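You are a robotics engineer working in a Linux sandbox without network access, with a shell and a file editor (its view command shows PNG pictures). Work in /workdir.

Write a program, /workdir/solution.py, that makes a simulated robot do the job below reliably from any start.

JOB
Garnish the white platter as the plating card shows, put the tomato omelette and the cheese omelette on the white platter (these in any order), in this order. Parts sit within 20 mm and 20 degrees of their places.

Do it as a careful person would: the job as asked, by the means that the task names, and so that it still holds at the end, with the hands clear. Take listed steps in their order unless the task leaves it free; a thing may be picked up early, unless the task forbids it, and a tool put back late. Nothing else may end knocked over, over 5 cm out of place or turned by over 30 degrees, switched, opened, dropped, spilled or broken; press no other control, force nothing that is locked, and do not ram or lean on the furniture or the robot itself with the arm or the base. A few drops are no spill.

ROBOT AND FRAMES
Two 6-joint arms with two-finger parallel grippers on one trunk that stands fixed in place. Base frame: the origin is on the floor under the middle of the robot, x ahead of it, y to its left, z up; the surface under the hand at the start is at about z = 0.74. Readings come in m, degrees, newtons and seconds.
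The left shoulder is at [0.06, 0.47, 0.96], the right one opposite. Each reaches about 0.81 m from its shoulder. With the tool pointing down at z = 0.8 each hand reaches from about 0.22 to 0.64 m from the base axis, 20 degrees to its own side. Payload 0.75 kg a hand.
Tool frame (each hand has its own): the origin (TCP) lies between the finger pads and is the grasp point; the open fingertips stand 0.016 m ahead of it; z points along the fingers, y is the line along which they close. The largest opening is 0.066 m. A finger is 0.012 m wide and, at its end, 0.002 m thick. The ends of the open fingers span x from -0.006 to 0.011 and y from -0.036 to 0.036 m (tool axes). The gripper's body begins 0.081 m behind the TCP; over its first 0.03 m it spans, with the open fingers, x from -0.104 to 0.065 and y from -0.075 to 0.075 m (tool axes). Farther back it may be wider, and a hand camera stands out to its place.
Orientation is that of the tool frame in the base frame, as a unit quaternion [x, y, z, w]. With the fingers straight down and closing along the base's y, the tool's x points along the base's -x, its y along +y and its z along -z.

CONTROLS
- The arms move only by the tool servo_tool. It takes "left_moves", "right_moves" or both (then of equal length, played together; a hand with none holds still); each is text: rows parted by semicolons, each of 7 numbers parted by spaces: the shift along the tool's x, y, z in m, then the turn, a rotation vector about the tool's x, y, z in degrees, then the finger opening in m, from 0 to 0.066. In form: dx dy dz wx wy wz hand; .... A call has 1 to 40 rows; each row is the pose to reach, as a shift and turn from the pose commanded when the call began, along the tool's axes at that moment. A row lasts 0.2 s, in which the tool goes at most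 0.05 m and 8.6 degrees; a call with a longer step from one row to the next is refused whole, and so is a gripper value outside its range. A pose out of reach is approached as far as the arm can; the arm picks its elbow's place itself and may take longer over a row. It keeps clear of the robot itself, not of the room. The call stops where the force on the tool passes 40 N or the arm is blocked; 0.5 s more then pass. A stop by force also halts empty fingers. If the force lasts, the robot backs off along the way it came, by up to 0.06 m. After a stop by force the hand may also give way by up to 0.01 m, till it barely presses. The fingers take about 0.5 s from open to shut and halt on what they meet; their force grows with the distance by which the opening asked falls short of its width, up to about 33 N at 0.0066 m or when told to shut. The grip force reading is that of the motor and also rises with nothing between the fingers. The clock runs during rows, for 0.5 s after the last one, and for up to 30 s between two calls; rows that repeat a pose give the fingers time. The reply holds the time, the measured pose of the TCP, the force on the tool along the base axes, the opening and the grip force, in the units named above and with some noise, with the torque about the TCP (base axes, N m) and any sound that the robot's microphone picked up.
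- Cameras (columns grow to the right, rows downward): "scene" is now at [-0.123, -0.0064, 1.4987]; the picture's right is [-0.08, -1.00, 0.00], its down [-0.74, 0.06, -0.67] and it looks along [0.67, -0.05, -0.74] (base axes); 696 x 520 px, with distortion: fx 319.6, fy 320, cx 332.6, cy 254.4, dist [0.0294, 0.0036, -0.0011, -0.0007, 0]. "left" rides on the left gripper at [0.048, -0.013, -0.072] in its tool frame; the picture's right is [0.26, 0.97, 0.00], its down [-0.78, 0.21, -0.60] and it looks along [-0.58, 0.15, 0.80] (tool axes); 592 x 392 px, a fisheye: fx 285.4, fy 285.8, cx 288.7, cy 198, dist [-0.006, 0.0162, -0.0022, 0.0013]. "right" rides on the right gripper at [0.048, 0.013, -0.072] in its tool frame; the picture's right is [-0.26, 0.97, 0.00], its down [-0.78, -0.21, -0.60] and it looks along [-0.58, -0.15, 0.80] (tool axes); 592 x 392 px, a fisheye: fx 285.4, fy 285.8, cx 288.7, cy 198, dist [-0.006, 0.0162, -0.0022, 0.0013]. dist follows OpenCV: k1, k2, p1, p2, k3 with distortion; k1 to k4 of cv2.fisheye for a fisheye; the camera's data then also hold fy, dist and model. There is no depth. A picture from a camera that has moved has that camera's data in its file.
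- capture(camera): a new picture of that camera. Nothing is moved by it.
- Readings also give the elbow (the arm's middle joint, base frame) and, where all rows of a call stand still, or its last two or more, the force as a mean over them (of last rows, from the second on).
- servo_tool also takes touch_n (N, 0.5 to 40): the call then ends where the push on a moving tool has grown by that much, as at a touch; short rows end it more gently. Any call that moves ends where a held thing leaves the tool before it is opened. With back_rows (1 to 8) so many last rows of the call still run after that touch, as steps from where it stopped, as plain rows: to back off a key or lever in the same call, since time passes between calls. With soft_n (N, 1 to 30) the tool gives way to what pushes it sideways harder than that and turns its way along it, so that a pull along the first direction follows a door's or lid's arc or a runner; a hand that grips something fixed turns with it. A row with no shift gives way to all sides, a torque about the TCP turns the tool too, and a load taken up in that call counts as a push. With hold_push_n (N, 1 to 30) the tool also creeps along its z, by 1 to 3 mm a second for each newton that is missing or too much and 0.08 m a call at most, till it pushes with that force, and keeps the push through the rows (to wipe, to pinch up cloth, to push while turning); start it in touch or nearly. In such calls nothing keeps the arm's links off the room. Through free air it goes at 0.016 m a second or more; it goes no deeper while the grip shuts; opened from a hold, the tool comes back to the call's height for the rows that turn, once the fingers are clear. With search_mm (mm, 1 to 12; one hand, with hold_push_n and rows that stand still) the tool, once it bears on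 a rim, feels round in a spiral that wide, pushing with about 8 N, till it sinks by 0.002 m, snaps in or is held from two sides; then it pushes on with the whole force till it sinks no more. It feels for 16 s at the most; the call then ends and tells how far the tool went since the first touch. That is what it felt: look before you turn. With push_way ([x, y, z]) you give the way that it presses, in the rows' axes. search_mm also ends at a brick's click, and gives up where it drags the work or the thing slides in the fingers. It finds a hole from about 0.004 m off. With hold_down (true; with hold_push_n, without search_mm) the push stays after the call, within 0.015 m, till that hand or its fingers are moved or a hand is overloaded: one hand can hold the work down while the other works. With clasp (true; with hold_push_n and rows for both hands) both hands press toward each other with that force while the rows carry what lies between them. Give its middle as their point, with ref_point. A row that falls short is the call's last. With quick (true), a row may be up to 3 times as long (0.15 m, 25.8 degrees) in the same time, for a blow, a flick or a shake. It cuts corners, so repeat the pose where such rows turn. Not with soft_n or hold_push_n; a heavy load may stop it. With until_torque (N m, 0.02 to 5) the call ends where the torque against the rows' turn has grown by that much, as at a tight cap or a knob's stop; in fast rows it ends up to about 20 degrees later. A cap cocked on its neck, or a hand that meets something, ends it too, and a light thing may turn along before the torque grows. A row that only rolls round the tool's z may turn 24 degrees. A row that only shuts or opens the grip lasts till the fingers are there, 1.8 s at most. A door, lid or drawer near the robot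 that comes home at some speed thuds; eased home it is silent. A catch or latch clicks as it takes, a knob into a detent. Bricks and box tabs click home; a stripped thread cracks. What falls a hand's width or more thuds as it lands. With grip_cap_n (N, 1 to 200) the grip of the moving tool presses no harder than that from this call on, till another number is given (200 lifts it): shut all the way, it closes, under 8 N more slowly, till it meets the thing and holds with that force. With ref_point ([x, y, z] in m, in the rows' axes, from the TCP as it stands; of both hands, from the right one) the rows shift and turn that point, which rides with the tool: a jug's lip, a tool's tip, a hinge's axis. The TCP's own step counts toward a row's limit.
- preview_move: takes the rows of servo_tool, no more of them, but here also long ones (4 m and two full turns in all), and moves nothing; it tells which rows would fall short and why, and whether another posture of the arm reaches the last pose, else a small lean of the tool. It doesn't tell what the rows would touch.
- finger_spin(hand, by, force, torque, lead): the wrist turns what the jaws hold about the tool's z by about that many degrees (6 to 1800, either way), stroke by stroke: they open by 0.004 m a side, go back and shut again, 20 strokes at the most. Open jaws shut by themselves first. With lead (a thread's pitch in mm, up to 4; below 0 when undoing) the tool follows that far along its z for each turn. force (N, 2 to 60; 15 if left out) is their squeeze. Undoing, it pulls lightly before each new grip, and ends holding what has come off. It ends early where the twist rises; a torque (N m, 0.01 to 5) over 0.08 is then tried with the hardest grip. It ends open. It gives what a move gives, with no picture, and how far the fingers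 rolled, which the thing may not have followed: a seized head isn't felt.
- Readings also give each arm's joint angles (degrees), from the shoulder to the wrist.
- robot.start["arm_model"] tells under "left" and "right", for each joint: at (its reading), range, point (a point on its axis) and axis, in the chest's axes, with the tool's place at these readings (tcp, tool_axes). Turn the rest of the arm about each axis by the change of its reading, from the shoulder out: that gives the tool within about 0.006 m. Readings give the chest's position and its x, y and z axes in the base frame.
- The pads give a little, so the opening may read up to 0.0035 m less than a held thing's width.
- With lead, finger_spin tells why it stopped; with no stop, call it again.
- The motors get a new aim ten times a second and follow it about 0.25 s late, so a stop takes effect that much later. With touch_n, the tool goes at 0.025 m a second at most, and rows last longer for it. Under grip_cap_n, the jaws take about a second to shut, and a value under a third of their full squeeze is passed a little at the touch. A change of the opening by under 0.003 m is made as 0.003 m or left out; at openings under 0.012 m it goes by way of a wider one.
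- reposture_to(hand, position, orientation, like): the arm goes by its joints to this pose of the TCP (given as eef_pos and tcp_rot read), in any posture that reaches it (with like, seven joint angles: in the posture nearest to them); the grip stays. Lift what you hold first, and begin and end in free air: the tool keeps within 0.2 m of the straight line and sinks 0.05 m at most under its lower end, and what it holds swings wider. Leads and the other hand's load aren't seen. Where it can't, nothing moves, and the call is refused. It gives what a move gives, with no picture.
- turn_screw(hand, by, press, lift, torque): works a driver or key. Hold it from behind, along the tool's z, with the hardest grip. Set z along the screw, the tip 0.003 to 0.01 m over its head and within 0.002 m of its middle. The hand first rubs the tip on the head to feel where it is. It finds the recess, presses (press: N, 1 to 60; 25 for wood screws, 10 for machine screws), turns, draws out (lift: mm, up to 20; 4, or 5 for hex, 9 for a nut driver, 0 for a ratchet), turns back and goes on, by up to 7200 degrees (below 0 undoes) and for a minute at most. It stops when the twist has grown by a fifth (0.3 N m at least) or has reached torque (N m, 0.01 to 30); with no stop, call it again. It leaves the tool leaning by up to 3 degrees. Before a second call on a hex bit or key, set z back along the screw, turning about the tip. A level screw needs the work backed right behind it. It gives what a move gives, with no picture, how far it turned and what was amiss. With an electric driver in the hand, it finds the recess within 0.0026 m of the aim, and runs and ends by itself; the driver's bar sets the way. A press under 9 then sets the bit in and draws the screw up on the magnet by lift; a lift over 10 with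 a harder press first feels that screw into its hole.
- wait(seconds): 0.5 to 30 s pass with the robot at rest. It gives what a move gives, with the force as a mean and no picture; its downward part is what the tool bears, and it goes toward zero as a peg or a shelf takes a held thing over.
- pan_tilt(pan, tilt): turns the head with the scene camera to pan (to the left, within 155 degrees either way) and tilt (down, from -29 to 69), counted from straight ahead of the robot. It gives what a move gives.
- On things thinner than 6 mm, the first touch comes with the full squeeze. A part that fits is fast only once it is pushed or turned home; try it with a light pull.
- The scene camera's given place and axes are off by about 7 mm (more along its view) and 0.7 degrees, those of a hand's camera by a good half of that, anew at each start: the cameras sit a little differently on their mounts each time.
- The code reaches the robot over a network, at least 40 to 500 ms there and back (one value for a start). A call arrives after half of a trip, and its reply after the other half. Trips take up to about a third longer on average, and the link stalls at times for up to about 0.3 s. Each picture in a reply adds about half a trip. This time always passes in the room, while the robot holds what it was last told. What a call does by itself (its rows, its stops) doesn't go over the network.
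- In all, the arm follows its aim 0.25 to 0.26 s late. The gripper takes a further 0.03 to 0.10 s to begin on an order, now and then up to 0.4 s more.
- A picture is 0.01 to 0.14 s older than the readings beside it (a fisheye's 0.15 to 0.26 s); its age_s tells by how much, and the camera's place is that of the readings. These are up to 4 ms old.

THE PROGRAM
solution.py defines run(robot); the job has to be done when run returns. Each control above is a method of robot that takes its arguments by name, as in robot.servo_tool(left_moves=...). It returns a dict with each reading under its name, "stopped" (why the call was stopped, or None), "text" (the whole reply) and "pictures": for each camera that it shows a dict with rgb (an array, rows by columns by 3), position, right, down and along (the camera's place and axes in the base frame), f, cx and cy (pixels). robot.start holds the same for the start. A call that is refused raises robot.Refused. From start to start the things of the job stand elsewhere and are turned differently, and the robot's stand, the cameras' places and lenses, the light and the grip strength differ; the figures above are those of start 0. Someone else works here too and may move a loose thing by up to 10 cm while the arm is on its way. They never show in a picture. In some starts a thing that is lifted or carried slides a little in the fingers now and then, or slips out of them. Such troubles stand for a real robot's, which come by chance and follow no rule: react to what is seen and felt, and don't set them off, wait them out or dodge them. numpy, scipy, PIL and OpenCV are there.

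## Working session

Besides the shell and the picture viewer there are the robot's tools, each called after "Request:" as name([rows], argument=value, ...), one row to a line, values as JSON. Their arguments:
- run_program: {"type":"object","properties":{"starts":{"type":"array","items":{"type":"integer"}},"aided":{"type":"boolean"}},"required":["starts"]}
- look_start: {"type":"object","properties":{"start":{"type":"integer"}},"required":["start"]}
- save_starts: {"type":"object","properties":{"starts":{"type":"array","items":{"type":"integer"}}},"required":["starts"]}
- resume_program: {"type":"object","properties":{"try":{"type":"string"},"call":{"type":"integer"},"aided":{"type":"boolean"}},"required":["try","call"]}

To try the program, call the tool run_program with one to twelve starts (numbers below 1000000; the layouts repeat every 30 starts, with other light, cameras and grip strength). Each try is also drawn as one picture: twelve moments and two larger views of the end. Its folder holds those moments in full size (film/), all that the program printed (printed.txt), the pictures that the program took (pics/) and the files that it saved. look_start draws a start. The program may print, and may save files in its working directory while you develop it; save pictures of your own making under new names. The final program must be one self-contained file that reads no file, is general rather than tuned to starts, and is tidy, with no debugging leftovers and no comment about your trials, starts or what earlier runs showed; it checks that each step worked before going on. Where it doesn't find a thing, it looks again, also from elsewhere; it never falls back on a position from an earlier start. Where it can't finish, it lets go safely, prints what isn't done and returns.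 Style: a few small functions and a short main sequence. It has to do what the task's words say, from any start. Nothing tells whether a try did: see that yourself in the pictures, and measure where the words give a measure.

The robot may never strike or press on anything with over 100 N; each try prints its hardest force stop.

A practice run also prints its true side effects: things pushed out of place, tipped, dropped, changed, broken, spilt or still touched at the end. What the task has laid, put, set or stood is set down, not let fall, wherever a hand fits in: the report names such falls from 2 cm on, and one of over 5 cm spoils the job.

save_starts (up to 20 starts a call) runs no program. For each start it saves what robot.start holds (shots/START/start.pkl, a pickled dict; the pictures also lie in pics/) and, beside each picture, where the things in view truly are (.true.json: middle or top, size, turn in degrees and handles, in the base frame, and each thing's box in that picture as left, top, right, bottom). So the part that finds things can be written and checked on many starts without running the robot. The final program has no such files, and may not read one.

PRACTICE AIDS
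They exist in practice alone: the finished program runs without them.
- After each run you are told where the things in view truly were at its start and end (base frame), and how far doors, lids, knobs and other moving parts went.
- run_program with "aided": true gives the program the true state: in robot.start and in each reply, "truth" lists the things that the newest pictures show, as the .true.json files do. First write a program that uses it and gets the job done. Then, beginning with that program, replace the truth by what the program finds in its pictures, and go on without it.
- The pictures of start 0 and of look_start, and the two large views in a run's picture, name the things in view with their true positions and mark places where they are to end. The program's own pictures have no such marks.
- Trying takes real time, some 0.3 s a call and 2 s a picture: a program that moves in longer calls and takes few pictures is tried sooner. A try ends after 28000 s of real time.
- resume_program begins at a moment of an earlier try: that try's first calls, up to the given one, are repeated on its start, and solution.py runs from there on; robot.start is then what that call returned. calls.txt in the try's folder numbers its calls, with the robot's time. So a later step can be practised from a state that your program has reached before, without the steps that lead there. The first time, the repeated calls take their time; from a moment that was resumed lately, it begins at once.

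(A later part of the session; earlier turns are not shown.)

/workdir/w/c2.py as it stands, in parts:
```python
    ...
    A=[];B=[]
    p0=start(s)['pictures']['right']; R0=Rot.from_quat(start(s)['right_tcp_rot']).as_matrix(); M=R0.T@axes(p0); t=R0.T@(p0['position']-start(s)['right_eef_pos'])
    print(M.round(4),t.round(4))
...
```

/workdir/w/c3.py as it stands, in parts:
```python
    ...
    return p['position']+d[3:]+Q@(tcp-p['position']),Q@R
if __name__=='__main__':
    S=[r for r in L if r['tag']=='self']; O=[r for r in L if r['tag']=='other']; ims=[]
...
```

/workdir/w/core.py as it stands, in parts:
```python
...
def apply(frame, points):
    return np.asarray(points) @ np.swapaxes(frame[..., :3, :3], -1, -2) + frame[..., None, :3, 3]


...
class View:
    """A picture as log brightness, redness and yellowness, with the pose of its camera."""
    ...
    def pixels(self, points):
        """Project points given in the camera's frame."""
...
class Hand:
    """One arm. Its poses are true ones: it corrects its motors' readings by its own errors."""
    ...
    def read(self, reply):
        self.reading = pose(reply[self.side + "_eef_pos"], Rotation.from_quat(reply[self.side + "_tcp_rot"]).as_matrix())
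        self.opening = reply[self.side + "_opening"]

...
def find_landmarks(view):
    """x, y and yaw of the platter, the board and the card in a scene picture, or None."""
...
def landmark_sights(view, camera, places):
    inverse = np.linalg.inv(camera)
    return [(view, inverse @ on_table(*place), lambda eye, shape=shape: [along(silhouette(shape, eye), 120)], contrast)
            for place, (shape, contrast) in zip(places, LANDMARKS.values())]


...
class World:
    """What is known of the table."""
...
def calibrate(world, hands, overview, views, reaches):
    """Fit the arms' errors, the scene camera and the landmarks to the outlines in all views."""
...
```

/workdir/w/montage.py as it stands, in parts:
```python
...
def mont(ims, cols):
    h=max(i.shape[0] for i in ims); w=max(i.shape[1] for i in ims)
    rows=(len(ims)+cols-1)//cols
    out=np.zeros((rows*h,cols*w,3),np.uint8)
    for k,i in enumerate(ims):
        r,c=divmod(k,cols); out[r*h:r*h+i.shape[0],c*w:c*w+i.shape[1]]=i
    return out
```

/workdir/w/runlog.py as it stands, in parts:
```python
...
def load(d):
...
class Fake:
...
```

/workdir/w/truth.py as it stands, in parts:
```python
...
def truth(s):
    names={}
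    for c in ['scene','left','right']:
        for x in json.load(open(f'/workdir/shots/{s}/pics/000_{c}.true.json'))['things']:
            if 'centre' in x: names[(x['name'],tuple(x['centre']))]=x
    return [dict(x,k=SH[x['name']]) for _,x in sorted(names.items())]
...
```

```bash
cd /workdir/w; for f in src/d_hand.py src/e_calibrate.py src/f_world.py; do echo "=== $f"; cat $f; done
```

```text
=== src/d_hand.py

# ---------------------------------------------------------------- arms

UPPER_ARM, FOREARM, WRIST = 0.3059, 0.3, 0.2
# Expected errors: camera mount (shift, turn), six joint zeros, sag of shoulder and elbow (degrees per metre).
ARM_SPREAD = np.array([0.003] * 3 + [0.4] * 3 + [1, 1.5, 1.5, 3, 3, 3] + [2, 2])


class Hand:
    """One arm. Its poses are true ones: it corrects its motors' readings by its own errors."""

    def __init__(self, robot, side):
        self.robot, self.side = robot, side
        self.shoulder = np.add(robot.start["chest position"], robot.start["arm_model"][side]["point"][1])
        self.facing = 25 if side == "right" else -35
        self.errors = np.zeros(len(ARM_SPREAD))
        self.read(robot.start)
        self.aim, self.grip = self.reading, OPEN
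        self.mount = np.linalg.inv(self.reading) @ camera_pose(robot.start["pictures"][side])

    def read(self, reply):
        self.reading = pose(reply[self.side + "_eef_pos"], Rotation.from_quat(reply[self.side + "_tcp_rot"]).as_matrix())
        self.opening = reply[self.side + "_opening"]

    def posture(self, tool):
        """Wrist, elbow and the upper arm's rise for tool poses."""
        wrist = tool[..., :3, 3] - WRIST * tool[..., :3, 2]
        span = wrist - self.shoulder
        cosine = (UPPER_ARM ** 2 + length(span) ** 2 - FOREARM ** 2) / (2 * UPPER_ARM * length(span))
        rise = (np.arcsin(unit(span)[..., 2]) + np.arccos(np.clip(cosine, -1, 1)))[..., None]
        elbow = self.shoulder + UPPER_ARM * (unit(span * [1, 1, 0]) * np.cos(rise) + np.sin(rise) * [0, 0, 1])
        return wrist, elbow, np.degrees(rise[..., 0])

    def reaches(self, tool):
        wrist, elbow, rise = self.posture(tool)
        span = length(wrist - self.shoulder)
        bend = np.degrees(np.arccos((unit(wrist - elbow) * tool[..., :3, 2]).sum(-1)))
        twist = wrap(angles_of(tool @ DOWN)[..., 0] - self.facing)
        return (0.18 < span) & (span < 0.6) & (rise > 10.5 - self.errors[7]) & (25 < bend) & (bend < 118) & (abs(twist) < 125)

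    def true_tool(self, reading, errors=None):
        errors = self.errors if errors is None else errors
        wrist, elbow, _ = self.posture(reading)
        hinge = unit(np.cross([0, 0, 1], wrist - self.shoulder))
        forearm, tool = unit(wrist - elbow), reading[:3, 2]
        points = [self.shoulder, self.shoulder, elbow, wrist, wrist, wrist]
        axes = [np.array([0, 0, 1]), hinge, hinge, forearm, unit(np.cross(forearm, tool)), tool]
        levers = (wrist + 0.08 * tool - np.array([self.shoulder, elbow])) @ np.cross(hinge, [0, 0, 1])
        angles = errors[6:12] + np.r_[0, errors[12:14] * (levers - [0.4, 0.25]), 0, 0, 0]
        for point, axis, angle in reversed(list(zip(points, axes, angles))):
            reading = nudge(np.r_[point, axis * angle]) @ pose(-point) @ reading
        return reading

    def true_camera(self, given, errors=None):
        errors = self.errors if errors is None else errors
        return self.true_tool(given @ np.linalg.inv(self.mount), errors) @ self.mount @ nudge(errors[:6])

    def reading_for(self, tool):
        reading = tool
        for _ in range(4):
            reading = reading @ np.linalg.inv(self.true_tool(reading)) @ tool
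        return reading

    @property
    def tool(self):
        return self.true_tool(self.reading)

    def path(self, start, end, pace):
        """Poses from start to end, eased in and out; the wrist goes straight, so it stays within reach."""
        ends = np.array([start, end])
        angles = angles_of(ends @ DOWN)
        angles[:, 0] = wrap(angles[:, 0] - self.facing) + self.facing
        places = np.c_[self.posture(ends)[0][:, :2], ends[:, 2, 3]]
        need = max(length(places[1] - places[0]) / pace, length(angles[1] - angles[0]) / 7.5)
        for count in range(int(need) + 2, 100):
            speeds = np.minimum(np.minimum(np.arange(1, count + 1), np.arange(count, 0, -1)), 2)
            share = np.r_[0, np.cumsum(speeds)][:, None] / speeds.sum()
            poses = turn(*(angles[0] + share * (angles[1] - angles[0])).T) @ DOWN
            poses[:, :3, 3] = places[0] + share * (places[1] - places[0]) + WRIST * poses[:, :3, 2] * [1, 1, 0]
            if length(np.diff(poses[:, :3, 3], axis=0)).max() < pace and np.diff(share, axis=0).max() * need <= 1:
                return list(poses[1:])

    def play(self, poses, **options):
        """Send motor poses as rows. Returns False if the arm was stopped."""
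        for first in range(0, len(poses), 40):
            steps = np.linalg.inv(self.aim) @ np.array(poses[first:first + 40])
            rows = np.c_[steps[:, :3, 3], Rotation.from_matrix(steps[:, :3, :3]).as_rotvec(degrees=True)]
            text = "; ".join(" ".join(f"{value:.5f}" for value in [*row, self.grip]) for row in rows)
            reply = self.robot.servo_tool(**{self.side + "_moves": text}, **options)
            self.read(reply)
            self.aim = self.aim @ steps[-1]
            if reply["stopped"] or length(self.aim[:3, 3] - self.reading[:3, 3]) > 0.035:
                self.aim = self.reading
                return False
        return True

    def move(self, *targets, pace=0.04):
        poses = [self.aim]
        for target in targets:
            poses += self.path(poses[-1], self.reading_for(target), pace)
        return self.play(poses[1:] + poses[-1:])

    def look(self):
        return View(self.robot.capture(camera=self.side)["pictures"][self.side], self)

=== src/e_calibrate.py

# ---------------------------------------------------------------- the table's large things

WHITE, GREEN = np.array([1, -0.33, -0.67]), np.array([0, -1, 0.3])
LANDMARKS = {"platter": (PLATTER, WHITE), "board": (BOARD, GREEN), "card": (CARD, WHITE)}
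CORNER, EXTENT = np.array([0.15, -0.70]), np.array([0.80, 1.25])


def table_grid(cell, z):
    """Points on a level plane over the work area; rows run along x."""
    rows, columns = np.indices(np.round(EXTENT / cell).astype(int))
    return np.dstack([CORNER[0] + rows * cell, CORNER[1] + columns * cell, np.full(rows.shape, z)])


def paint(image, points, cell, value, corner=CORNER):
    """Fill the convex hull of points, seen from above."""
    pixels = np.round((points[:, 1::-1] - corner[::-1]) / cell * 16).astype(np.int32)
    return cv2.fillConvexPoly(image, cv2.convexHull(pixels), value, shift=4)


def on_table(x, y, yaw):
    return pose((x, y, TABLE)) @ turn(yaw)


def find_patch(view, outline, contrast, yaws, x_from=0.0, cell=0.004):
    """Where a flat outline has the most of a colour inside it and the least around it."""
    grid = table_grid(cell, TABLE + outline[:, 2].max())
    image = view.look_up(view.project(grid))[0] @ contrast
    image = np.maximum(image, np.median(image))
    allowed = (grid[..., 0] > x_from) & (grid[..., 1] > -0.55) & (grid[..., 1] < 0.35)
    found = []
    for yaw in yaws:
        inside = paint(np.zeros((129, 129)), apply(turn(yaw), outline), cell, 1, np.full(2, -64 * cell))
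        around = cv2.dilate(inside, np.ones((7, 7))) - inside
        score = cv2.filter2D(image, -1, inside / inside.sum() - around / around.sum()) * allowed
        found.append((score.max(), *grid.reshape(-1, 3)[score.argmax(), :2], yaw))
    return max(found)[0], np.array(max(found)[1:])


def find_landmarks(view):
    """x, y and yaw of the platter, the board and the card in a scene picture, or None."""
    white, platter = find_patch(view, PLATTER, WHITE, range(-45, 46, 3))
    green, board = find_patch(view, BOARD, GREEN, range(-90, 90, 3))
    foot = block((0, 0.05), (-0.213, 0.213), [0.002])
    pale, card = find_patch(view, foot, WHITE, range(-20, 21, 2), platter[0] + 0.125)
    return np.array([platter, board, card]) if min(white, green, pale) > 0.08 else None


def landmark_sights(view, camera, places):
    inverse = np.linalg.inv(camera)
    return [(view, inverse @ on_table(*place), lambda eye, shape=shape: [along(silhouette(shape, eye), 120)], contrast)
            for place, (shape, contrast) in zip(places, LANDMARKS.values())]

=== src/f_world.py

# ---------------------------------------------------------------- obstacles and free paths

CELL = 0.002
MARGINS = (0.002, 0.006, 0.012)


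def hand_points(opening):
    """Points on the lower side of the fingers, and of the rail, the cameras and the wrist."""
    share = np.array([0, 0.08, 0.16, 0.28, 0.45, 0.7, 1])[:, None, None]
    finger = (FINGER[:4] + share * (FINGER[4:8] - FINGER[:4])).reshape(-1, 3)
    finger = np.vstack([finger, (finger[0::4] + finger[3::4]) / 2, FINGER[8:]]) + [0, opening / 2, 0]
    body = [block((-0.035, 0, 0.03), np.linspace(-0.078, 0.078, 9), (-0.07, -0.1)),
            block((0.045, 0.066), (-0.025, 0, 0.025), (-0.069, -0.09)),
            block((-0.11, -0.085, -0.06), (-0.026, 0, 0.026), (-0.09, -0.135)),
            block((-0.04, 0.04), (-0.04, 0.04), (-0.15, -0.23))]
    return np.vstack([finger, finger * [1, -1, 1]]), np.vstack(body)


class Relief:
    """Heights over the table, widened by each of the margins."""

    def __init__(self, world, without=None):
        grid = table_grid(CELL, TABLE)
        heights = np.full(grid.shape[:2], TABLE, np.float32)
        heights[grid[..., 0] < 0.19] = 0.85
        heights[(grid[..., 1] < -0.66) | (grid[..., 1] > 0.51)] = 1.3
        for frame, points in world.solids(without):
            points = apply(frame, points)
            heights = np.maximum(heights, paint(np.zeros_like(heights), points, CELL, points[:, 2].max()))
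        for frame, profile in world.slopes():
            heights = np.maximum(heights, TABLE + profile(*np.moveaxis(apply(np.linalg.inv(frame), grid), -1, 0)[:2]))
        disks = [cv2.getStructuringElement(cv2.MORPH_ELLIPSE, (2 * round(margin / CELL) + 1,) * 2) for margin in MARGINS]
        self.maps = np.dstack([cv2.dilate(heights, disk) for disk in disks])

    def overlap(self, points):
        """For each margin, how far a set of points must rise to be clear."""
        cells = np.clip(np.round((points[..., :2] - CORNER) / CELL).astype(int), 0, np.array(self.maps.shape[:2]) - 1)
        return (self.maps[cells[..., 0], cells[..., 1]] - points[..., 2:]).max(-2)


def platter_profile(x, y):
    beyond = np.stack([abs(x) - 0.08, abs(y) - 0.12], -1)
    edge = length(np.maximum(beyond, 0)) - 0.0455
    return np.where(edge < 0, np.interp(edge, [-0.02, -0.004], [0.006, 0.017]), 0)


def card_profile(x, y):
    return np.where((abs(y) < 0.213) & (x > -0.002), np.interp(x, [0, 0.15, 0.45], [0.004, 0.265, 0.3]), 0)


class World:
    """What is known of the table."""

    def __init__(self):
        self.places = np.zeros((3, 3))
        self.parts = []

    platter = property(lambda self: on_table(*self.places[0]))
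    board = property(lambda self: on_table(*self.places[1]))
    card = property(lambda self: on_table(*self.places[2]))

    def solids(self, without=None):
        return [(self.board, BOARD)]

    def slopes(self):
        return [(self.platter, platter_profile), (self.card, card_profile)]


def rest_pose(hand):
    return pose((0.29, hand.shoulder[1] * 0.93, 1.0)) @ DOWN


def travel(hand, relief, target, load=None, gap=0.025):
    """Go to a pose: up as far as the way needs, across, and down."""
    points = np.vstack([*hand_points(hand.grip), *([] if load is None else [load])])
    start = hand.true_tool(hand.aim)
    middle = hand.path(start, target, 0.05)
    middle = middle[len(middle) // 2]
    routes = []
    for back in (0, 0.08, 0.16):
        stops = [start, *([pose((-back, 0, 0)) @ middle] if back else []), target]
        way = np.array([start] + [step for a, b in zip(stops, stops[1:]) for step in hand.path(a, b, 0.02)])
        level = (way[:, 2, 3] + relief.overlap(apply(way, points))[:, -1]).max() + gap
        stops = [lifted(stop, max(level - stop[2, 3], 0)) for stop in stops]
        routes.append((level + back / 8 + (not hand.reaches(np.array(stops[1:])).all()), back, stops))
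    stops = min(routes)[2]
    stops = stops[int(stops[0][2, 3] - start[2, 3] < 0.002):] + [target] * int(stops[-1][2, 3] - target[2, 3] > 0.001)
    return hand.move(*stops, pace=0.045 if load is None else 0.03)


def viewpoint(hand, relief, point, distance, yaw, lean):
    """The free pose nearest to the wanted yaw and lean that has the point in clear view; None if there is none."""
    options = block(np.arange(-120, 121, 10), np.arange(-20, 51, 5), (0, 0.04, 0.1))
    ahead = distance + options[:, 2]
    sight = np.c_[-0.25 * (ahead - 0.06), 0 * ahead, ahead]
    poses = pose(point) @ turn(yaw + options[:, 0], options[:, 1]) @ DOWN @ pose(-sight)
    free = relief.overlap(apply(poses, np.vstack(hand_points(OPEN))))[:, -1] < -0.015
    cost = abs(options[:, 0]) / 2 + abs(options[:, 1] - lean) + 800 * options[:, 2] + np.where(free & hand.reaches(poses), 0, np.inf)
    return poses[cost.argmin()] if np.isfinite(cost.min()) else None


def look_at(hand, world, point, distance, yaw, lean):
    relief = Relief(world)
    target = viewpoint(hand, relief, point, distance, yaw, lean)
    if target is not None:
        travel(hand, relief, target)
    return hand.look()


def calibrate(world, hands, overview, views, reaches):
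    """Fit the arms' errors, the scene camera and the landmarks to the outlines in all views."""
    count = len(ARM_SPREAD)
    spread = np.r_[[0.006] * 3, [0.6] * 3, [0.03, 0.03, 5] * 3, np.tile(ARM_SPREAD, 2)]
    mean = np.r_[np.zeros(6), world.places.ravel(), np.zeros(2 * count)]

    def cameras(values):
        errors = dict(zip(hands, values[15:].reshape(2, count)))
        return [overview.given @ nudge(values[:6])] + [view.hand.true_camera(view.given, errors[view.hand]) for view in views]

    def sights(values):
        return [sight for view, camera in zip([overview, *views], cameras(values))
                for sight in landmark_sights(view, camera, values[6:15].reshape(3, 3))]

    values = align(sights, np.r_[world.scene_errors, world.places.ravel(), hands[0].errors, hands[1].errors], spread, reaches, mean)
    for view, camera in zip([overview, *views], cameras(values)):
        view.frame = camera
    world.scene_errors, world.places = values[:6], values[6:15].reshape(3, 3)
    hands[0].errors, hands[1].errors = values[15:].reshape(2, count)
```

```bash
cd /workdir/w; for f in e4.py dev_tail.py runlog.py truth.py montage.py; do echo "=== $f"; cat $f; done; ls ../runs ../shots | head -80; grep -n "PROFILE\|profile" calib.py | head -20
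```

```text
=== e4.py
def run(robot):
    import time
    right, left = hands = Hand(robot,'right'), Hand(robot,'left')
    for h in hands: h.move(rest_pose(h))
    robot.pan_tilt(pan=-10,tilt=52)
    ov=View(robot.capture(camera='scene')['pictures']['scene'])
    world=World(); world.places=find_landmarks(ov); world.scene_errors=np.zeros(6)
    T={}
    for x in robot.start['truth']:
        if 'centre' in x: T[(x['name'],tuple(x['centre']))]=x
    ox=[x for x in T.values() if x['name']=='cheese omelette'][0]['centre'][0]-0.455
    iron=on_table(0.455+ox,0.245,0)
    world.solids=lambda without=None:[(world.board,BOARD),(iron,block((-.16,.08),(-.115,.115),[.065])),(iron,block((.065,.17),(-.115,.115),[.29]))]
    P,B=world.platter,world.board
    views=[]
    for h,f,pt,d,yaw,lean in [(right,B,(-.05,0),.2,0,0),(right,B,(0,-.03),.17,75,0),(right,B,(.0,-.05),.17,-65,0),(right,B,(.2,-.04),.16,0,15),(right,B,(.17,.14),.15,35,25),(right,P,(0,0),.19,20,-10),(right,P,(.02,.03),.14,55,35),
            (left,P,(0,.03),.2,-30,15),(left,P,(-.02,.03),.17,-90,10),(left,P,(.02,.06),.13,-55,35),(left,P,(0,.1),.18,10,0),(left,iron,(0,0),.15,-10,10)]:
        if h is left and len(views)==7: travel(right,Relief(world),rest_pose(right))
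        views.append(look_at(h,world,apply(f,[[*pt,0]])[0],d,yaw,lean))
        if len(views) in (1,8): calibrate(world,hands,ov,views[:1]+views[7:],(40,25,12,6))
    t=time.time(); calibrate(world,hands,ov,views,(16,10,6,4,3))
    print(np.round(right.errors,3),np.round(left.errors,3),world.places.round(3).tolist(),'%.1f'%(time.time()-t))
    travel(left,Relief(world),rest_pose(left))
    for x in T.values():
        if x['name'].split()[-1] in('slice','mushroom','triangle','pot','tuft'):
            c=np.array(x['centre']); az=np.degrees(np.arctan2(c[1]+.47,c[0]-.06))
            for dy in ((-30,30) if x['tilt']>5 or x['name'][:2] in('to','gr') and x['name'][-1]!='e' or 'toast' in x['name'] else (0,)):
                look_at(right,world,c,0.065,az+dy,10); NOTES.append((len(REC.log)-1,x))
=== dev_tail.py

# ---- dev recorder
import pickle as _pickle, traceback as _tb
class _Rec:
    def __init__(s, robot): s._r=robot; s.start=robot.start; s.Refused=robot.Refused; s.log=[]
    def __getattr__(s, name):
        def call(**kw):
            r=getattr(s._r,name)(**kw)
            c=dict(r); c['pictures']={k:{a:b for a,b in v.items() if a!='rgb'} for k,v in r.get('pictures',{}).items()}
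            s.log.append((name,kw,c)); return r
        return call
NOTES=[]
_run=run
def run(robot):
    rec=_Rec(robot); globals()['REC']=rec
    try: _run(rec)
    except Exception: print(_tb.format_exc()[-1200:])
    finally:
        st=dict(robot.start); _pickle.dump((st,rec.log,NOTES),open('log.pkl','wb'))
=== runlog.py
import pickle,glob,cv2,os
def load(d):
    if not os.path.isdir(d): d='/workdir/runs/'+d
    st,log,notes=pickle.load(open(d+'/log.pkl','rb'))
    fs=[f for f in sorted(glob.glob(d+'/pics/*.png'),key=lambda f:int(os.path.basename(f).split('_')[0])) if not os.path.basename(f).startswith('000')]
    k=0
    for name,kw,r in log:
        for c,p in r['pictures'].items():
            assert c in fs[k],(c,fs[k]); p['rgb']=cv2.imread(fs[k])[...,::-1].copy(); k+=1
    return st,log,notes
class Fake:
    def __init__(s,st): s.start=st
=== truth.py
import json, pickle, numpy as np
SH={'white platter':'PL','tomato slice':'t','grilled mushroom':'m','toast triangle':'T','blue relish pot':'P','parsley tuft':'g','tomato omelette':'Ot','cheese omelette':'Oc','green garnish board':'B','omelette iron lid':'L'}
def truth(s):
    names={}
    for c in ['scene','left','right']:
        for x in json.load(open(f'/workdir/shots/{s}/pics/000_{c}.true.json'))['things']:
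            if 'centre' in x: names[(x['name'],tuple(x['centre']))]=x
    return [dict(x,k=SH[x['name']]) for _,x in sorted(names.items())]
def start(s): return pickle.load(open(f'/workdir/shots/{s}/start.pkl','rb'))
=== montage.py
import cv2, numpy as np, sys
def mont(ims, cols):
    h=max(i.shape[0] for i in ims); w=max(i.shape[1] for i in ims)
    rows=(len(ims)+cols-1)//cols
    out=np.zeros((rows*h,cols*w,3),np.uint8)
    for k,i in enumerate(ims):
        r,c=divmod(k,cols); out[r*h:r*h+i.shape[0],c*w:c*w+i.shape[1]]=i
    return out
../runs:
002_start1
004_start2
005_start24
005_start4
006_start4
007_start104
007_start121

../shots:
0
1
10
11
12
13
14
15
16
17
18
19
2
20
21
22
23
24
25
26
27
28
29
3
30
31
32
33
34
35
36
37
38
39
4
5
6
7
8
9
```

```bash
cd /workdir/w; cat calib.py; python3 -c "
from truth import *
for x in truth(1): print(x)
"; ls ../runs/007_start121 ../runs/007_start121/pics
```

```text
import numpy as np, cv2
from cam import *
from scipy.spatial.transform import Rotation as Rot
from scipy.ndimage import map_coordinates
def lathe(prof,n=32):
    a=np.linspace(0,2*np.pi,n,endpoint=False)
    return np.array([[r*np.cos(t),r*np.sin(t),z] for r,z in prof for t in a])
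def rrect(L,W,r,z,step=0.008):
    pts=[]
    for k,(sx,sy) in enumerate([(1,1),(-1,1),(-1,-1),(1,-1)]):
        for t in np.linspace(0,np.pi/2,9)+k*np.pi/2: pts.append([sx*(L/2-r)+r*np.cos(t),sy*(W/2-r)+r*np.sin(t),z])
    pts=np.array(pts); out=[]
    for a,b in zip(pts,np.roll(pts,-1,0)):
        n=max(1,int(np.linalg.norm(b-a)/step)); out+=[a+(b-a)*i/n for i in range(n)]
    return np.array(out)
SHAPE={'tomato slice':lathe([(.0215,.0065),(.022,0),(.021,-.003),(.018,-.0065)]),
 'grilled mushroom':lathe([(.004,.0095),(.009,.008),(.013,.005),(.0158,.001),(.0168,-.003),(.0155,-.007),(.011,-.0095)]),
 'blue relish pot':lathe([(.025,.0135),(.023,-.0135)]),
 'white platter':rrect(.331,.251,.045,.009),
 'green garnish board':np.r_[rrect(.21,.32,.012,.006),rrect(.21,.32,.012,-.006)]}
def world(x): return SHAPE[x['name']]@Rot.from_euler('z',x['yaw'],degrees=True).as_matrix().T+x['centre']
def contour(p,P):
    c=(P-p['position'])@axes(p)
    ax=c.mean(0); ax/=np.linalg.norm(ax); e1=np.cross([0,1,0],ax); e1/=np.linalg.norm(e1); e2=np.cross(ax,e1)
    w=c@ax
    if (w<0.005).any(): return None
    q=np.c_[c@e1/w,c@e2/w]
    # keep collinear points too
    h=cv2.convexHull(q.astype(np.float32),returnPoints=False)[:,0]; V=P[h]; out=[]
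    for a,b in zip(V,np.roll(V,-1,0)):
        n=max(1,int(np.linalg.norm(b-a)/0.008)); out+=[a+(b-a)*i/n for i in range(n)]
    V=np.array(out); uv=proj(p,V); t=np.roll(uv,-1,0)-np.roll(uv,1,0); n=np.c_[t[:,1],-t[:,0]]; n/=np.linalg.norm(n,axis=1)[:,None]+1e-9
    return V,n
def moved(p,x):
    R=Rot.from_rotvec(x[:3]).as_matrix(); q=dict(p); q['position']=p['position']+x[3:]
    for k in('right','down','along'): q[k]=R@p[k]
    return q
def prep(p):
    im=cv2.GaussianBlur(p['rgb'].astype(np.float32),(0,0),1.0); L=np.log(im+15)
    F=np.dstack([L.mean(2)*.6,(L[...,0]-L[...,1])*1.5,(L[...,1]-L[...,2])*1.5])
    g=im.max(2); dark=(g<0.33*np.percentile(g,70))&((im[...,1]-im[...,2])<0.4*g+4)
    dark=cv2.morphologyEx(dark.astype(np.uint8),cv2.MORPH_OPEN,np.ones((5,5),np.uint8))
    return F,cv2.dilate(dark,np.ones((9,9),np.uint8))
def fitcam(p,things):
    F,dark=prep(p); H,W=dark.shape
    Ps=[world(x) for x in things if x['name'] in SHAPE and x['tilt']==0]
    def gather(p):
        C=[c for c in (contour(p,P) for P in Ps) if c is not None]
        return np.concatenate([c[0] for c in C]),np.concatenate([c[1] for c in C])
    gx=cv2.Sobel(F,-1,1,0)/8; gy=cv2.Sobel(F,-1,0,1)/8
    E=np.minimum(np.sqrt((gx**2+gy**2).sum(2)),0.06); E[dark>0]=0.008; Eb=cv2.GaussianBlur(E,(0,0),1.5)
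    V,N=gather(p); best=(-1,None)
    for a in np.arange(-7,7.1,.7):
      for b in np.arange(-7,7.1,.7):
        for c in (-4,-2,0,2,4):
            x=np.r_[axes(p)@np.radians([a,b,c]),0,0,0]; uv=proj(moved(p,x),V[::2]); s=map_coordinates(Eb,[uv[:,1],uv[:,0]],order=1,cval=0.008).mean()
            if s>best[0]: best=(s,x)
    q=moved(p,best[1])
    for Wd in (10,8,6,5,4,3,3,2,2):
        V,N=gather(q); uv=proj(q,V); o=np.arange(-Wd,Wd+.01,.25); S=uv[:,None]+o[None,:,None]*N[:,None]
        g=0
        for k in range(3): g=g+(map_coordinates(gx[...,k],[S[...,1],S[...,0]],order=1)*N[:,:1]+map_coordinates(gy[...,k],[S[...,1],S[...,0]],order=1)*N[:,1:])**2
        g=np.sqrt(g); i=g.argmax(1); d=o[i]; ok=(g.max(1)>0.02)&(map_coordinates(dark,[S[...,1],S[...,0]],order=0,cval=1).max(1)==0)&(i>0)&(i<len(o)-1)
        J=np.stack([((proj(moved(q,e*1e-5),V)-uv)*N).sum(1)/1e-5 for e in np.eye(6)],1)[ok]; d=d[ok]; x=np.zeros(6)
        for _ in range(5):
            w=1/(1+((J@x-d)/(Wd/4))**2); x=np.linalg.solve(J.T@(J*w[:,None])+np.diag([1,1,1,100,100,100.]),J.T@(w*d))
        q=moved(q,x)
    return q,np.median(abs(J@x-d)),ok.sum(),proj(q,V)
{'name': 'blue relish pot', 'centre': [0.471, -0.308, 0.765], 'size': [0.05, 0.05, 0.027], 'yaw': -163.0, 'tilt': 0, 'foot_top_z': [0.752, 0.779], 'box': [228, 169, 270, 212], 'k': 'P'}
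{'name': 'cheese omelette', 'centre': [0.455, 0.193, 0.788], 'corners': [[0.416, 0.213, 0.786], [0.492, 0.16, 0.784], [0.491, 0.182, 0.784], [0.419, 0.226, 0.783]], 'top_z': 0.801, 'box': [543, 32, 609, 131], 'k': 'Oc'}
{'name': 'green garnish board', 'centre': [0.455, -0.375, 0.746], 'size': [0.21, 0.32, 0.012], 'yaw': -90.0, 'tilt': 0, 'foot_top_z': [0.74, 0.752], 'box': [81, 39, 309, 282], 'k': 'B'}
{'name': 'grilled mushroom', 'centre': [0.304, -0.503, 0.75], 'size': [0.034, 0.032, 0.019], 'yaw': -84.0, 'tilt': 0, 'foot_top_z': [0.74, 0.759], 'box': [60, 118, 86, 147], 'k': 'm'}
{'name': 'grilled mushroom', 'centre': [0.362, -0.499, 0.75], 'size': [0.034, 0.032, 0.019], 'yaw': -87.0, 'tilt': 0, 'foot_top_z': [0.74, 0.759], 'box': [85, 153, 108, 178], 'k': 'm'}
{'name': 'grilled mushroom', 'centre': [0.399, -0.238, 0.75], 'size': [0.034, 0.032, 0.019], 'yaw': -33.0, 'tilt': 0, 'foot_top_z': [0.74, 0.759], 'box': [266, 98, 296, 128], 'k': 'm'}
{'name': 'parsley tuft', 'centre': [0.4, -0.316, 0.763], 'size': [0.035, 0.033, 0.022], 'yaw': 71.0, 'tilt': 0, 'foot_top_z': [0.752, 0.774], 'box': [203, 127, 234, 157], 'k': 'g'}
{'name': 'toast triangle', 'centre': [0.514, -0.533, 0.747], 'size': [0.07, 0.039, 0.014], 'yaw': 137.0, 'tilt': 0, 'foot_top_z': [0.74, 0.754], 'box': [140, 248, 152, 265], 'k': 'T'}
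{'name': 'toast triangle', 'centre': [0.582, -0.288, 0.759], 'size': [0.07, 0.039, 0.014], 'yaw': -110.0, 'tilt': 0, 'foot_top_z': [0.752, 0.766], 'box': [270, 229, 318, 255], 'k': 'T'}
{'name': 'tomato omelette', 'centre': [0.455, 0.296, 0.787], 'corners': [[0.415, 0.285, 0.787], [0.42, 0.264, 0.787], [0.499, 0.323, 0.786], [0.486, 0.329, 0.791]], 'top_z': 0.801, 'box': [597, 65, 608, 96], 'k': 'Ot'}
{'name': 'tomato slice', 'centre': [0.29, -0.409, 0.756], 'size': [0.044, 0.043, 0.013], 'yaw': 26.0, 'tilt': 30, 'foot_top_z': [0.736, 0.776], 'box': [92, 70, 130, 115], 'k': 't'}
{'name': 'tomato slice', 'centre': [0.33, -0.305, 0.758], 'size': [0.044, 0.043, 0.013], 'yaw': -90.0, 'tilt': 0, 'foot_top_z': [0.752, 0.765], 'box': [177, 61, 221, 105], 'k': 't'}
{'name': 'tomato slice', 'centre': [0.62, -0.516, 0.746], 'size': [0.044, 0.043, 0.013], 'yaw': -179.0, 'tilt': 0, 'foot_top_z': [0.74, 0.753], 'box': [185, 275, 195, 293], 'k': 't'}
{'name': 'tomato slice', 'centre': [0.777, -0.362, 0.746], 'size': [0.044, 0.043, 0.013], 'yaw': -126.0, 'tilt': 0, 'foot_top_z': [0.74, 0.753], 'box': [279, 302, 301, 319], 'k': 't'}
{'name': 'white platter', 'centre': [0.407, -0.017, 0.748], 'size': [0.331, 0.251, 0.017], 'yaw': -94.0, 'tilt': 0, 'foot_top_z': [0.74, 0.757], 'box': [306, -83, 585, 186], 'k': 'PL'}
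../runs/007_start121:
calls.txt
film
film.png
log.pkl
pics
printed.txt
solution.py

../runs/007_start121/pics:
000_left.json
000_left.png
000_right.json
000_right.png
000_scene.json
000_scene.png
005_scene.json
005_scene.png
007_right.json
007_right.png
010_right.json
010_right.png
013_right.json
013_right.png
015_right.json
015_right.png
018_right.json
018_right.png
020_right.json
020_right.png
023_right.json
023_right.png
027_left.json
027_left.png
029_left.json
029_left.png
031_left.json
031_left.png
033_left.json
033_left.png
036_left.json
036_left.png
040_right.json
040_right.png
042_right.json
042_right.png
045_right.json
045_right.png
047_right.json
047_right.png
050_right.json
050_right.png
052_right.json
052_right.png
055_right.json
055_right.png
057_right.json
057_right.png
060_right.json
060_right.png
062_right.json
062_right.png
065_right.json
065_right.png
067_right.json
067_right.png
070_right.json
070_right.png
072_right.json
072_right.png
075_right.json
075_right.png
077_right.json
077_right.png
079_right.json
079_right.png
```

View /workdir/start0/pics/000_scene.png

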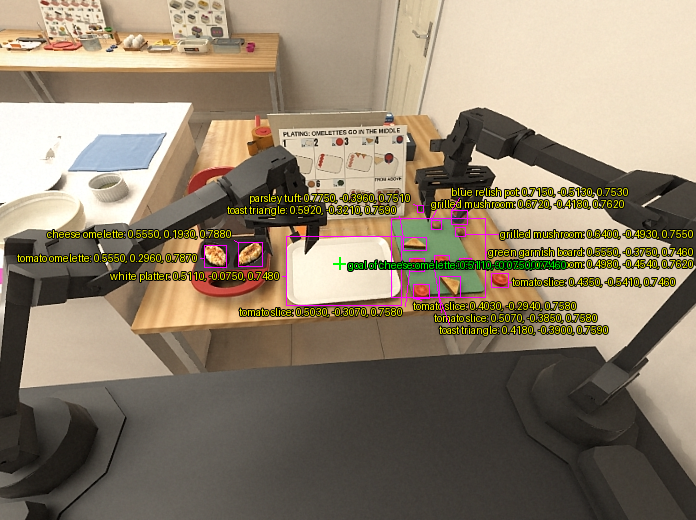

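```bash
cd /workdir/w; cat > o1.py <<'EOF'
import sys,time
from core import *
from runlog import *
from montage import mont
def replay(d,n=12):
    st,log,notes=load(d); rb=Fake(st); hands=Hand(rb,'right'),Hand(rb,'left'); H=dict(zip(('right','left'),hands))
    views=[];ov=None;idx={}
    for i,(name,kw,r) in enumerate(log):
        if name=='capture':
            c=kw['camera']
            if c=='scene': ov=View(r['pictures'][c])
            else: idx[i]=len(views); views.append(View(r['pictures'][c],H[c]))
        elif 'right_eef_pos' in r:
            for h in hands: h.read(r)
    return st,log,notes,hands,ov,views,idx
def draw(v,places):
    im=v.lens['rgb'][...,::-1].copy()
    for _,fr,out,_ in landmark_sights(v,v.frame,places):
        for p in v.pixels(apply(fr,np.vstack(out(np.linalg.inv(fr)[:3,3])))):
            if abs(p).max()<2000: cv2.circle(im,tuple(np.round(p*16).astype(int)),16,(255,0,255),-1,cv2.LINE_AA,4)
    c,_=cv2.findContours((v.clear>0).astype(np.uint8),cv2.RETR_LIST,cv2.CHAIN_APPROX_SIMPLE); cv2.drawContours(im,c,-1,(255,255,0),1)
    return im
if __name__=='__main__':
    st,log,notes,hands,ov,views,idx=replay(sys.argv[1])
    world=World(); world.places=find_landmarks(ov); world.scene_errors=np.zeros(6)
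    calibrate(world,hands,ov,views[:1],(40,25,12,6)); calibrate(world,hands,ov,views[:1]+views[7:8],(40,25,12,6))
    calibrate(world,hands,ov,views[:12],(16,10,6,4,3))
    print(hands[0].errors.round(3),hands[1].errors.round(3),world.places.round(4),world.scene_errors.round(3))
    cv2.imwrite('m0.png',mont([draw(v,world.places) for v in views[:12]],3)); cv2.imwrite('m1.png',cv2.resize(draw(ov,world.places)[80:380,130:600],None,fx=2.5,fy=2.5))
EOF
python3 o1.py 007_start121
```

```text
[-3.000e-03  2.000e-03 -4.000e-03 -1.780e-01  2.280e-01  3.280e-01
  5.400e-01 -7.900e-01  4.860e-01  2.084e+00 -2.277e+00  4.718e+00
  1.141e+00  3.620e-01] [ 0.    -0.     0.    -0.007  0.038  0.055 -0.037  0.182  0.307  2.337
  0.973  1.479 -0.058 -0.013] [[ 0.4058 -0.0086 -3.4031]
 [ 0.4594 -0.3661  1.0225]
 [ 0.647  -0.0693  0.2006]] [-0.004 -0.004  0.007  0.123 -0.206 -0.513]
```

View /workdir/w/m0.png

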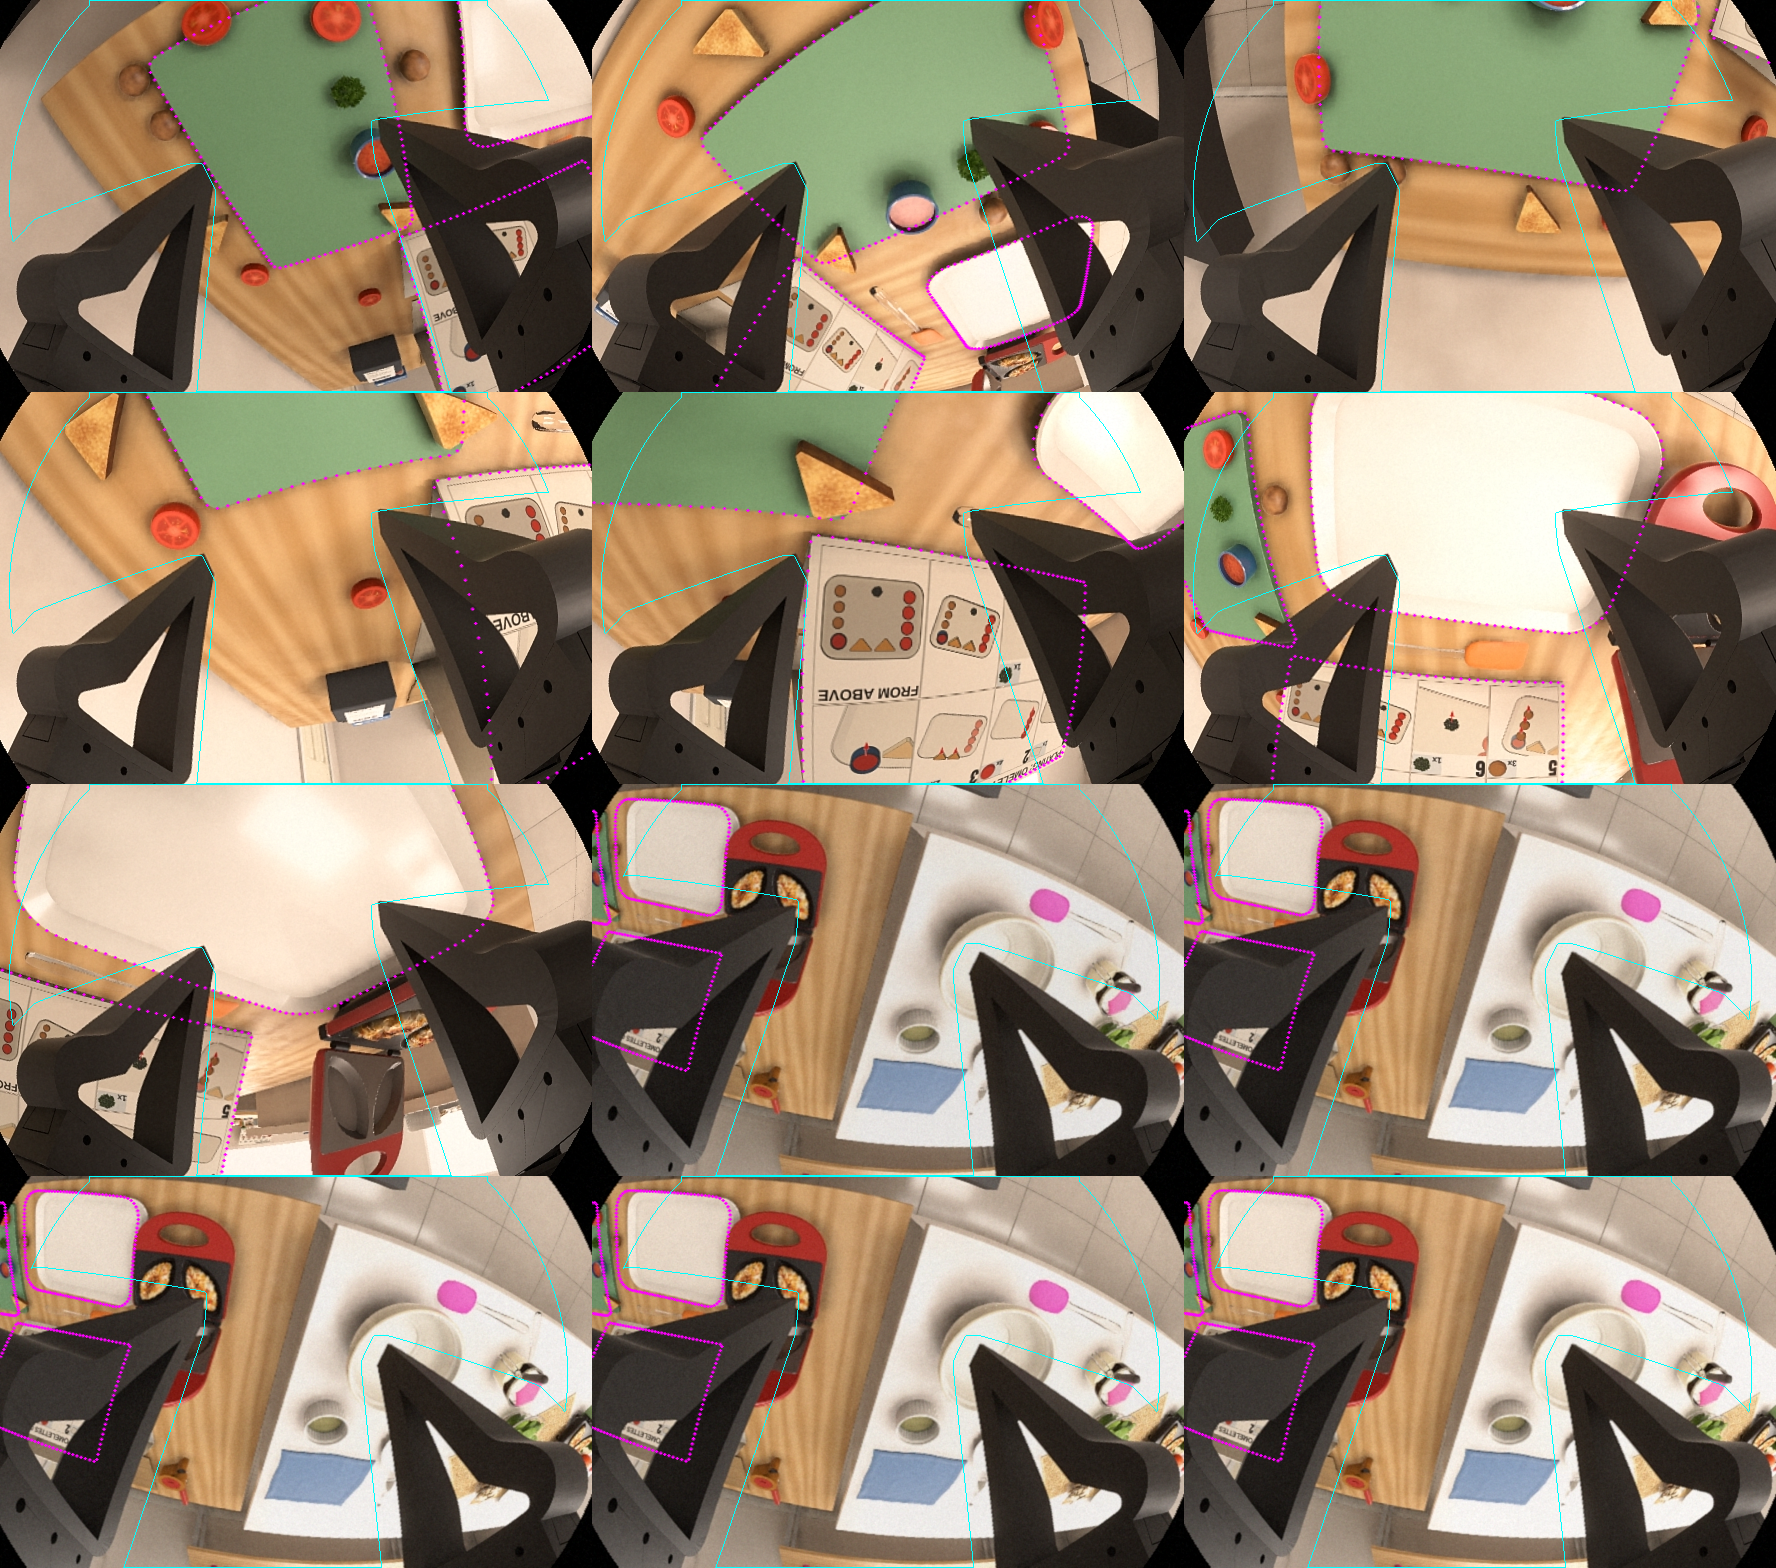

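```bash
cd /workdir/w; sed -n 20,40p ../runs/007_start121/calls.txt | cut -c1-220; python3 - <<'EOF'
from o1 import *
st,log,notes=load('007_start121')
for i,(n,kw,r) in enumerate(log[:38]):
    if 'left_moves' in kw: print(i,r['stopped'],r['left_eef_pos'],r['left_joint angles'],r['text'][:300]); print(kw['left_moves'][-200:])
print(st['arm_model']['left'])
EOF
```

```text
20 37.2 s servo_tool
21 37.4 s capture
22 38.8 s servo_tool
23 39.0 s capture
24 40.2 s servo_tool
25 40.4 s capture
26 41.6 s servo_tool
27 41.8 s capture
28 43.0 s servo_tool
29 43.2 s capture
30 46.0 s servo_tool
31 48.2 s servo_tool
32 48.5 s capture
33 51.4 s servo_tool
34 51.6 s capture
35 54.9 s servo_tool
36 55.2 s capture
37 58.3 s servo_tool
38 58.6 s capture
39 62.6 s servo_tool
40 62.8 s capture
1 None [0.2892, 0.4354, 0.999] [8.0, -22.7, 0.0, 124.3, 0.6, 78.7, 7.9] time_s: 5.6
left_eef_pos: [0.2892, 0.4354, 0.999]
left_tcp_rot: [0.0, 1.0, -0.005, -0.004]
left_contact_force: [3.8, -0.4, 1.6]
left_moment: [0.0, 0.16, 0.0]
left_opening: 0.066
left_gripper_force: 0.0
left_joint angles: [8.0, -22.7, 0.0, 124.3, 0.6, 78.7, 7.9]
left_elbow: [0.0001, 0.4782, 1.26]
rig
.38177 -0.19136 0.06600; 0.04113 0.29944 0.04009 0.64939 -0.43282 -0.21659 0.06600; 0.04355 0.31705 0.04245 0.68754 -0.45836 -0.22918 0.06600; 0.04355 0.31705 0.04245 0.68754 -0.45836 -0.22918 0.06600
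19 None [0.288, 0.4384, 1.2409] [7.3, -14.1, 0.0, 68.4, 0.8, 125.2, 7.8] time_s: 37.2
left_eef_pos: [0.288, 0.4384, 1.2409]
left_tcp_rot: [-0.001, 1.0, -0.006, 0.004]
left_contact_force: [-2.5, -0.4, -5.0]
left_moment: [-0.03, -0.14, 0.03]
left_opening: 0.066
left_gripper_force: 0.1
left_joint angles: [7.3, -14.1, 0.0, 68.4, 0.8, 125.2, 7.8]
left_elbow: [0.0451, 0.4721, 
.82688 0.06600; -0.03546 -0.38026 0.05518 3.92678 -14.65495 29.82688 0.06600; -0.03546 -0.38026 0.07587 3.92678 -14.65495 29.82688 0.06600; -0.03546 -0.38026 0.07587 3.92678 -14.65495 29.82688 0.06600
21 None [0.2874, 0.4383, 1.2428] [7.3, -14.0, 0.0, 67.8, 0.8, 125.6, 7.8] time_s: 38.8
left_eef_pos: [0.2874, 0.4383, 1.2428]
left_tcp_rot: [-0.001, 1.0, -0.006, 0.004]
left_contact_force: [-2.3, 0.1, -5.4]
left_moment: [-0.02, -0.18, 0.0]
left_opening: 0.066
left_gripper_force: 0.2
left_joint angles: [7.3, -14.0, 0.0, 67.8, 0.8, 125.6, 7.8]
left_elbow: [0.0451, 0.4721, 1
 88.44798 0.06600; -0.08957 -0.37139 0.31794 9.43566 -8.99942 88.25886 0.06600; -0.08958 -0.37134 0.33805 9.43840 -9.00356 88.16429 0.06600; -0.08958 -0.37134 0.33805 9.43840 -9.00356 88.16429 0.06600
23 None [0.2879, 0.4383, 1.2433] [7.3, -13.8, 0.0, 67.5, 0.8, 125.7, 7.8] time_s: 40.2
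left_eef_pos: [0.2879, 0.4383, 1.2433]
left_tcp_rot: [-0.001, 1.0, -0.006, 0.004]
left_contact_force: [-2.9, 1.4, -4.3]
left_moment: [0.0, -0.16, 0.0]
left_opening: 0.066
left_gripper_force: 0.1
left_joint angles: [7.3, -13.8, 0.0, 67.5, 0.8, 125.7, 7.8]
left_elbow: [0.0461, 0.4721, 1.2
499 0.06600; -0.09292 -0.33983 0.37009 13.37647 -23.76194 52.03778 0.06600; -0.09304 -0.33965 0.39080 13.35320 -23.76925 51.92417 0.06600; -0.09304 -0.33965 0.39080 13.35320 -23.76925 51.92417 0.06600
25 None [0.288, 0.4387, 1.2435] [7.2, -13.8, 0.0, 67.5, 0.8, 125.8, 7.7] time_s: 41.6
left_eef_pos: [0.288, 0.4387, 1.2435]
left_tcp_rot: [-0.001, 1.0, -0.006, 0.005]
left_contact_force: [-0.7, 0.0, -2.4]
left_moment: [0.04, 0.01, 0.02]
left_opening: 0.066
left_gripper_force: 0.1
left_joint angles: [7.2, -13.8, 0.0, 67.5, 0.8, 125.8, 7.7]
left_elbow: [0.0461, 0.4721, 1.2
-10.86858 0.06600; -0.08277 -0.36461 0.30278 1.80775 0.57791 -11.05486 0.06600; -0.08267 -0.36458 0.32433 1.82233 0.59941 -11.14801 0.06600; -0.08267 -0.36458 0.32433 1.82233 0.59941 -11.14801 0.06600
27 None [0.288, 0.4387, 1.2437] [7.2, -13.8, 0.0, 67.4, 0.8, 125.7, 7.7] time_s: 43.0
left_eef_pos: [0.288, 0.4387, 1.2437]
left_tcp_rot: [-0.001, 1.0, -0.006, 0.005]
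left_contact_force: [-1.3, -0.2, -1.7]
left_moment: [0.01, -0.01, 0.02]
left_opening: 0.066
left_gripper_force: 0.0
left_joint angles: [7.2, -13.8, 0.0, 67.4, 0.8, 125.7, 7.7]
left_elbow: [0.0461, 0.4721, 1
8 8.65687 0.06600; -0.11933 -0.18902 0.33793 2.46446 -10.41998 8.41730 0.06600; -0.11928 -0.18891 0.35907 2.48078 -10.40657 8.29751 0.06600; -0.11928 -0.18891 0.35907 2.48078 -10.40657 8.29751 0.06600
29 None [0.2878, 0.4389, 1.244] [7.2, -13.8, 0.0, 67.3, 0.8, 125.7, 7.7] time_s: 46.0
left_eef_pos: [0.2878, 0.4389, 1.244]
left_tcp_rot: [-0.001, 1.0, -0.006, 0.006]
left_contact_force: [-2.1, 0.0, -3.1]
left_moment: [-0.02, -0.07, 0.0]
left_opening: 0.066
left_gripper_force: 0.1
left_joint angles: [7.2, -13.8, 0.0, 67.3, 0.8, 125.7, 7.7]
left_elbow: [0.0461, 0.4721, 1.
 -1.09654 0.06600; -0.00353 -0.00688 0.21863 1.63574 -0.79771 -1.41090 0.06600; -0.00354 -0.00679 0.24066 1.67617 -0.79286 -1.56808 0.06600; -0.00354 -0.00679 0.24066 1.67617 -0.79286 -1.56808 0.06600
{'at': [52.16, 17.61, 0.0, 70.44, 0.0, 92.87, 51.92], 'range': [[-175.0, 175.0], [-104.0, 70.0], [0.0, 0.0], [2.0, 178.0], [-175.0, 175.0], [-105.0, 126.0], [-175.0, 175.0]], 'point': [[0.06, 0.47, -0.048], [0.06, 0.47, 0.0], [0.06, 0.47, 0.0], [0.1505, 0.3535, 0.2679], [0.2731, 0.1957, 0.2747], [0.3344, 0.1168, 0.2781], [0.3334, 0.1181, 0.1734]], 'axis': [[0.0, 0.0, -1.0], [0.7897, 0.6135, 0.0], [0.0, 0.0, 0.0], [0.7897, 0.6135, 0.0], [-0.6132, 0.7892, -0.034], [0.7897, 0.6135, 0.0], [0.0098, -0.0127, 0.9999]], 'slides': [False, False, False, False, False, False, False], 'tcp': [0.3326, 0.1193, 0.0784], 'tool_axes': [[-1.0, 0.0033, 0.0091], [0.0034, 0.9999, 0.0126], [-0.009, 0.0126, -0.9999]]}
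```

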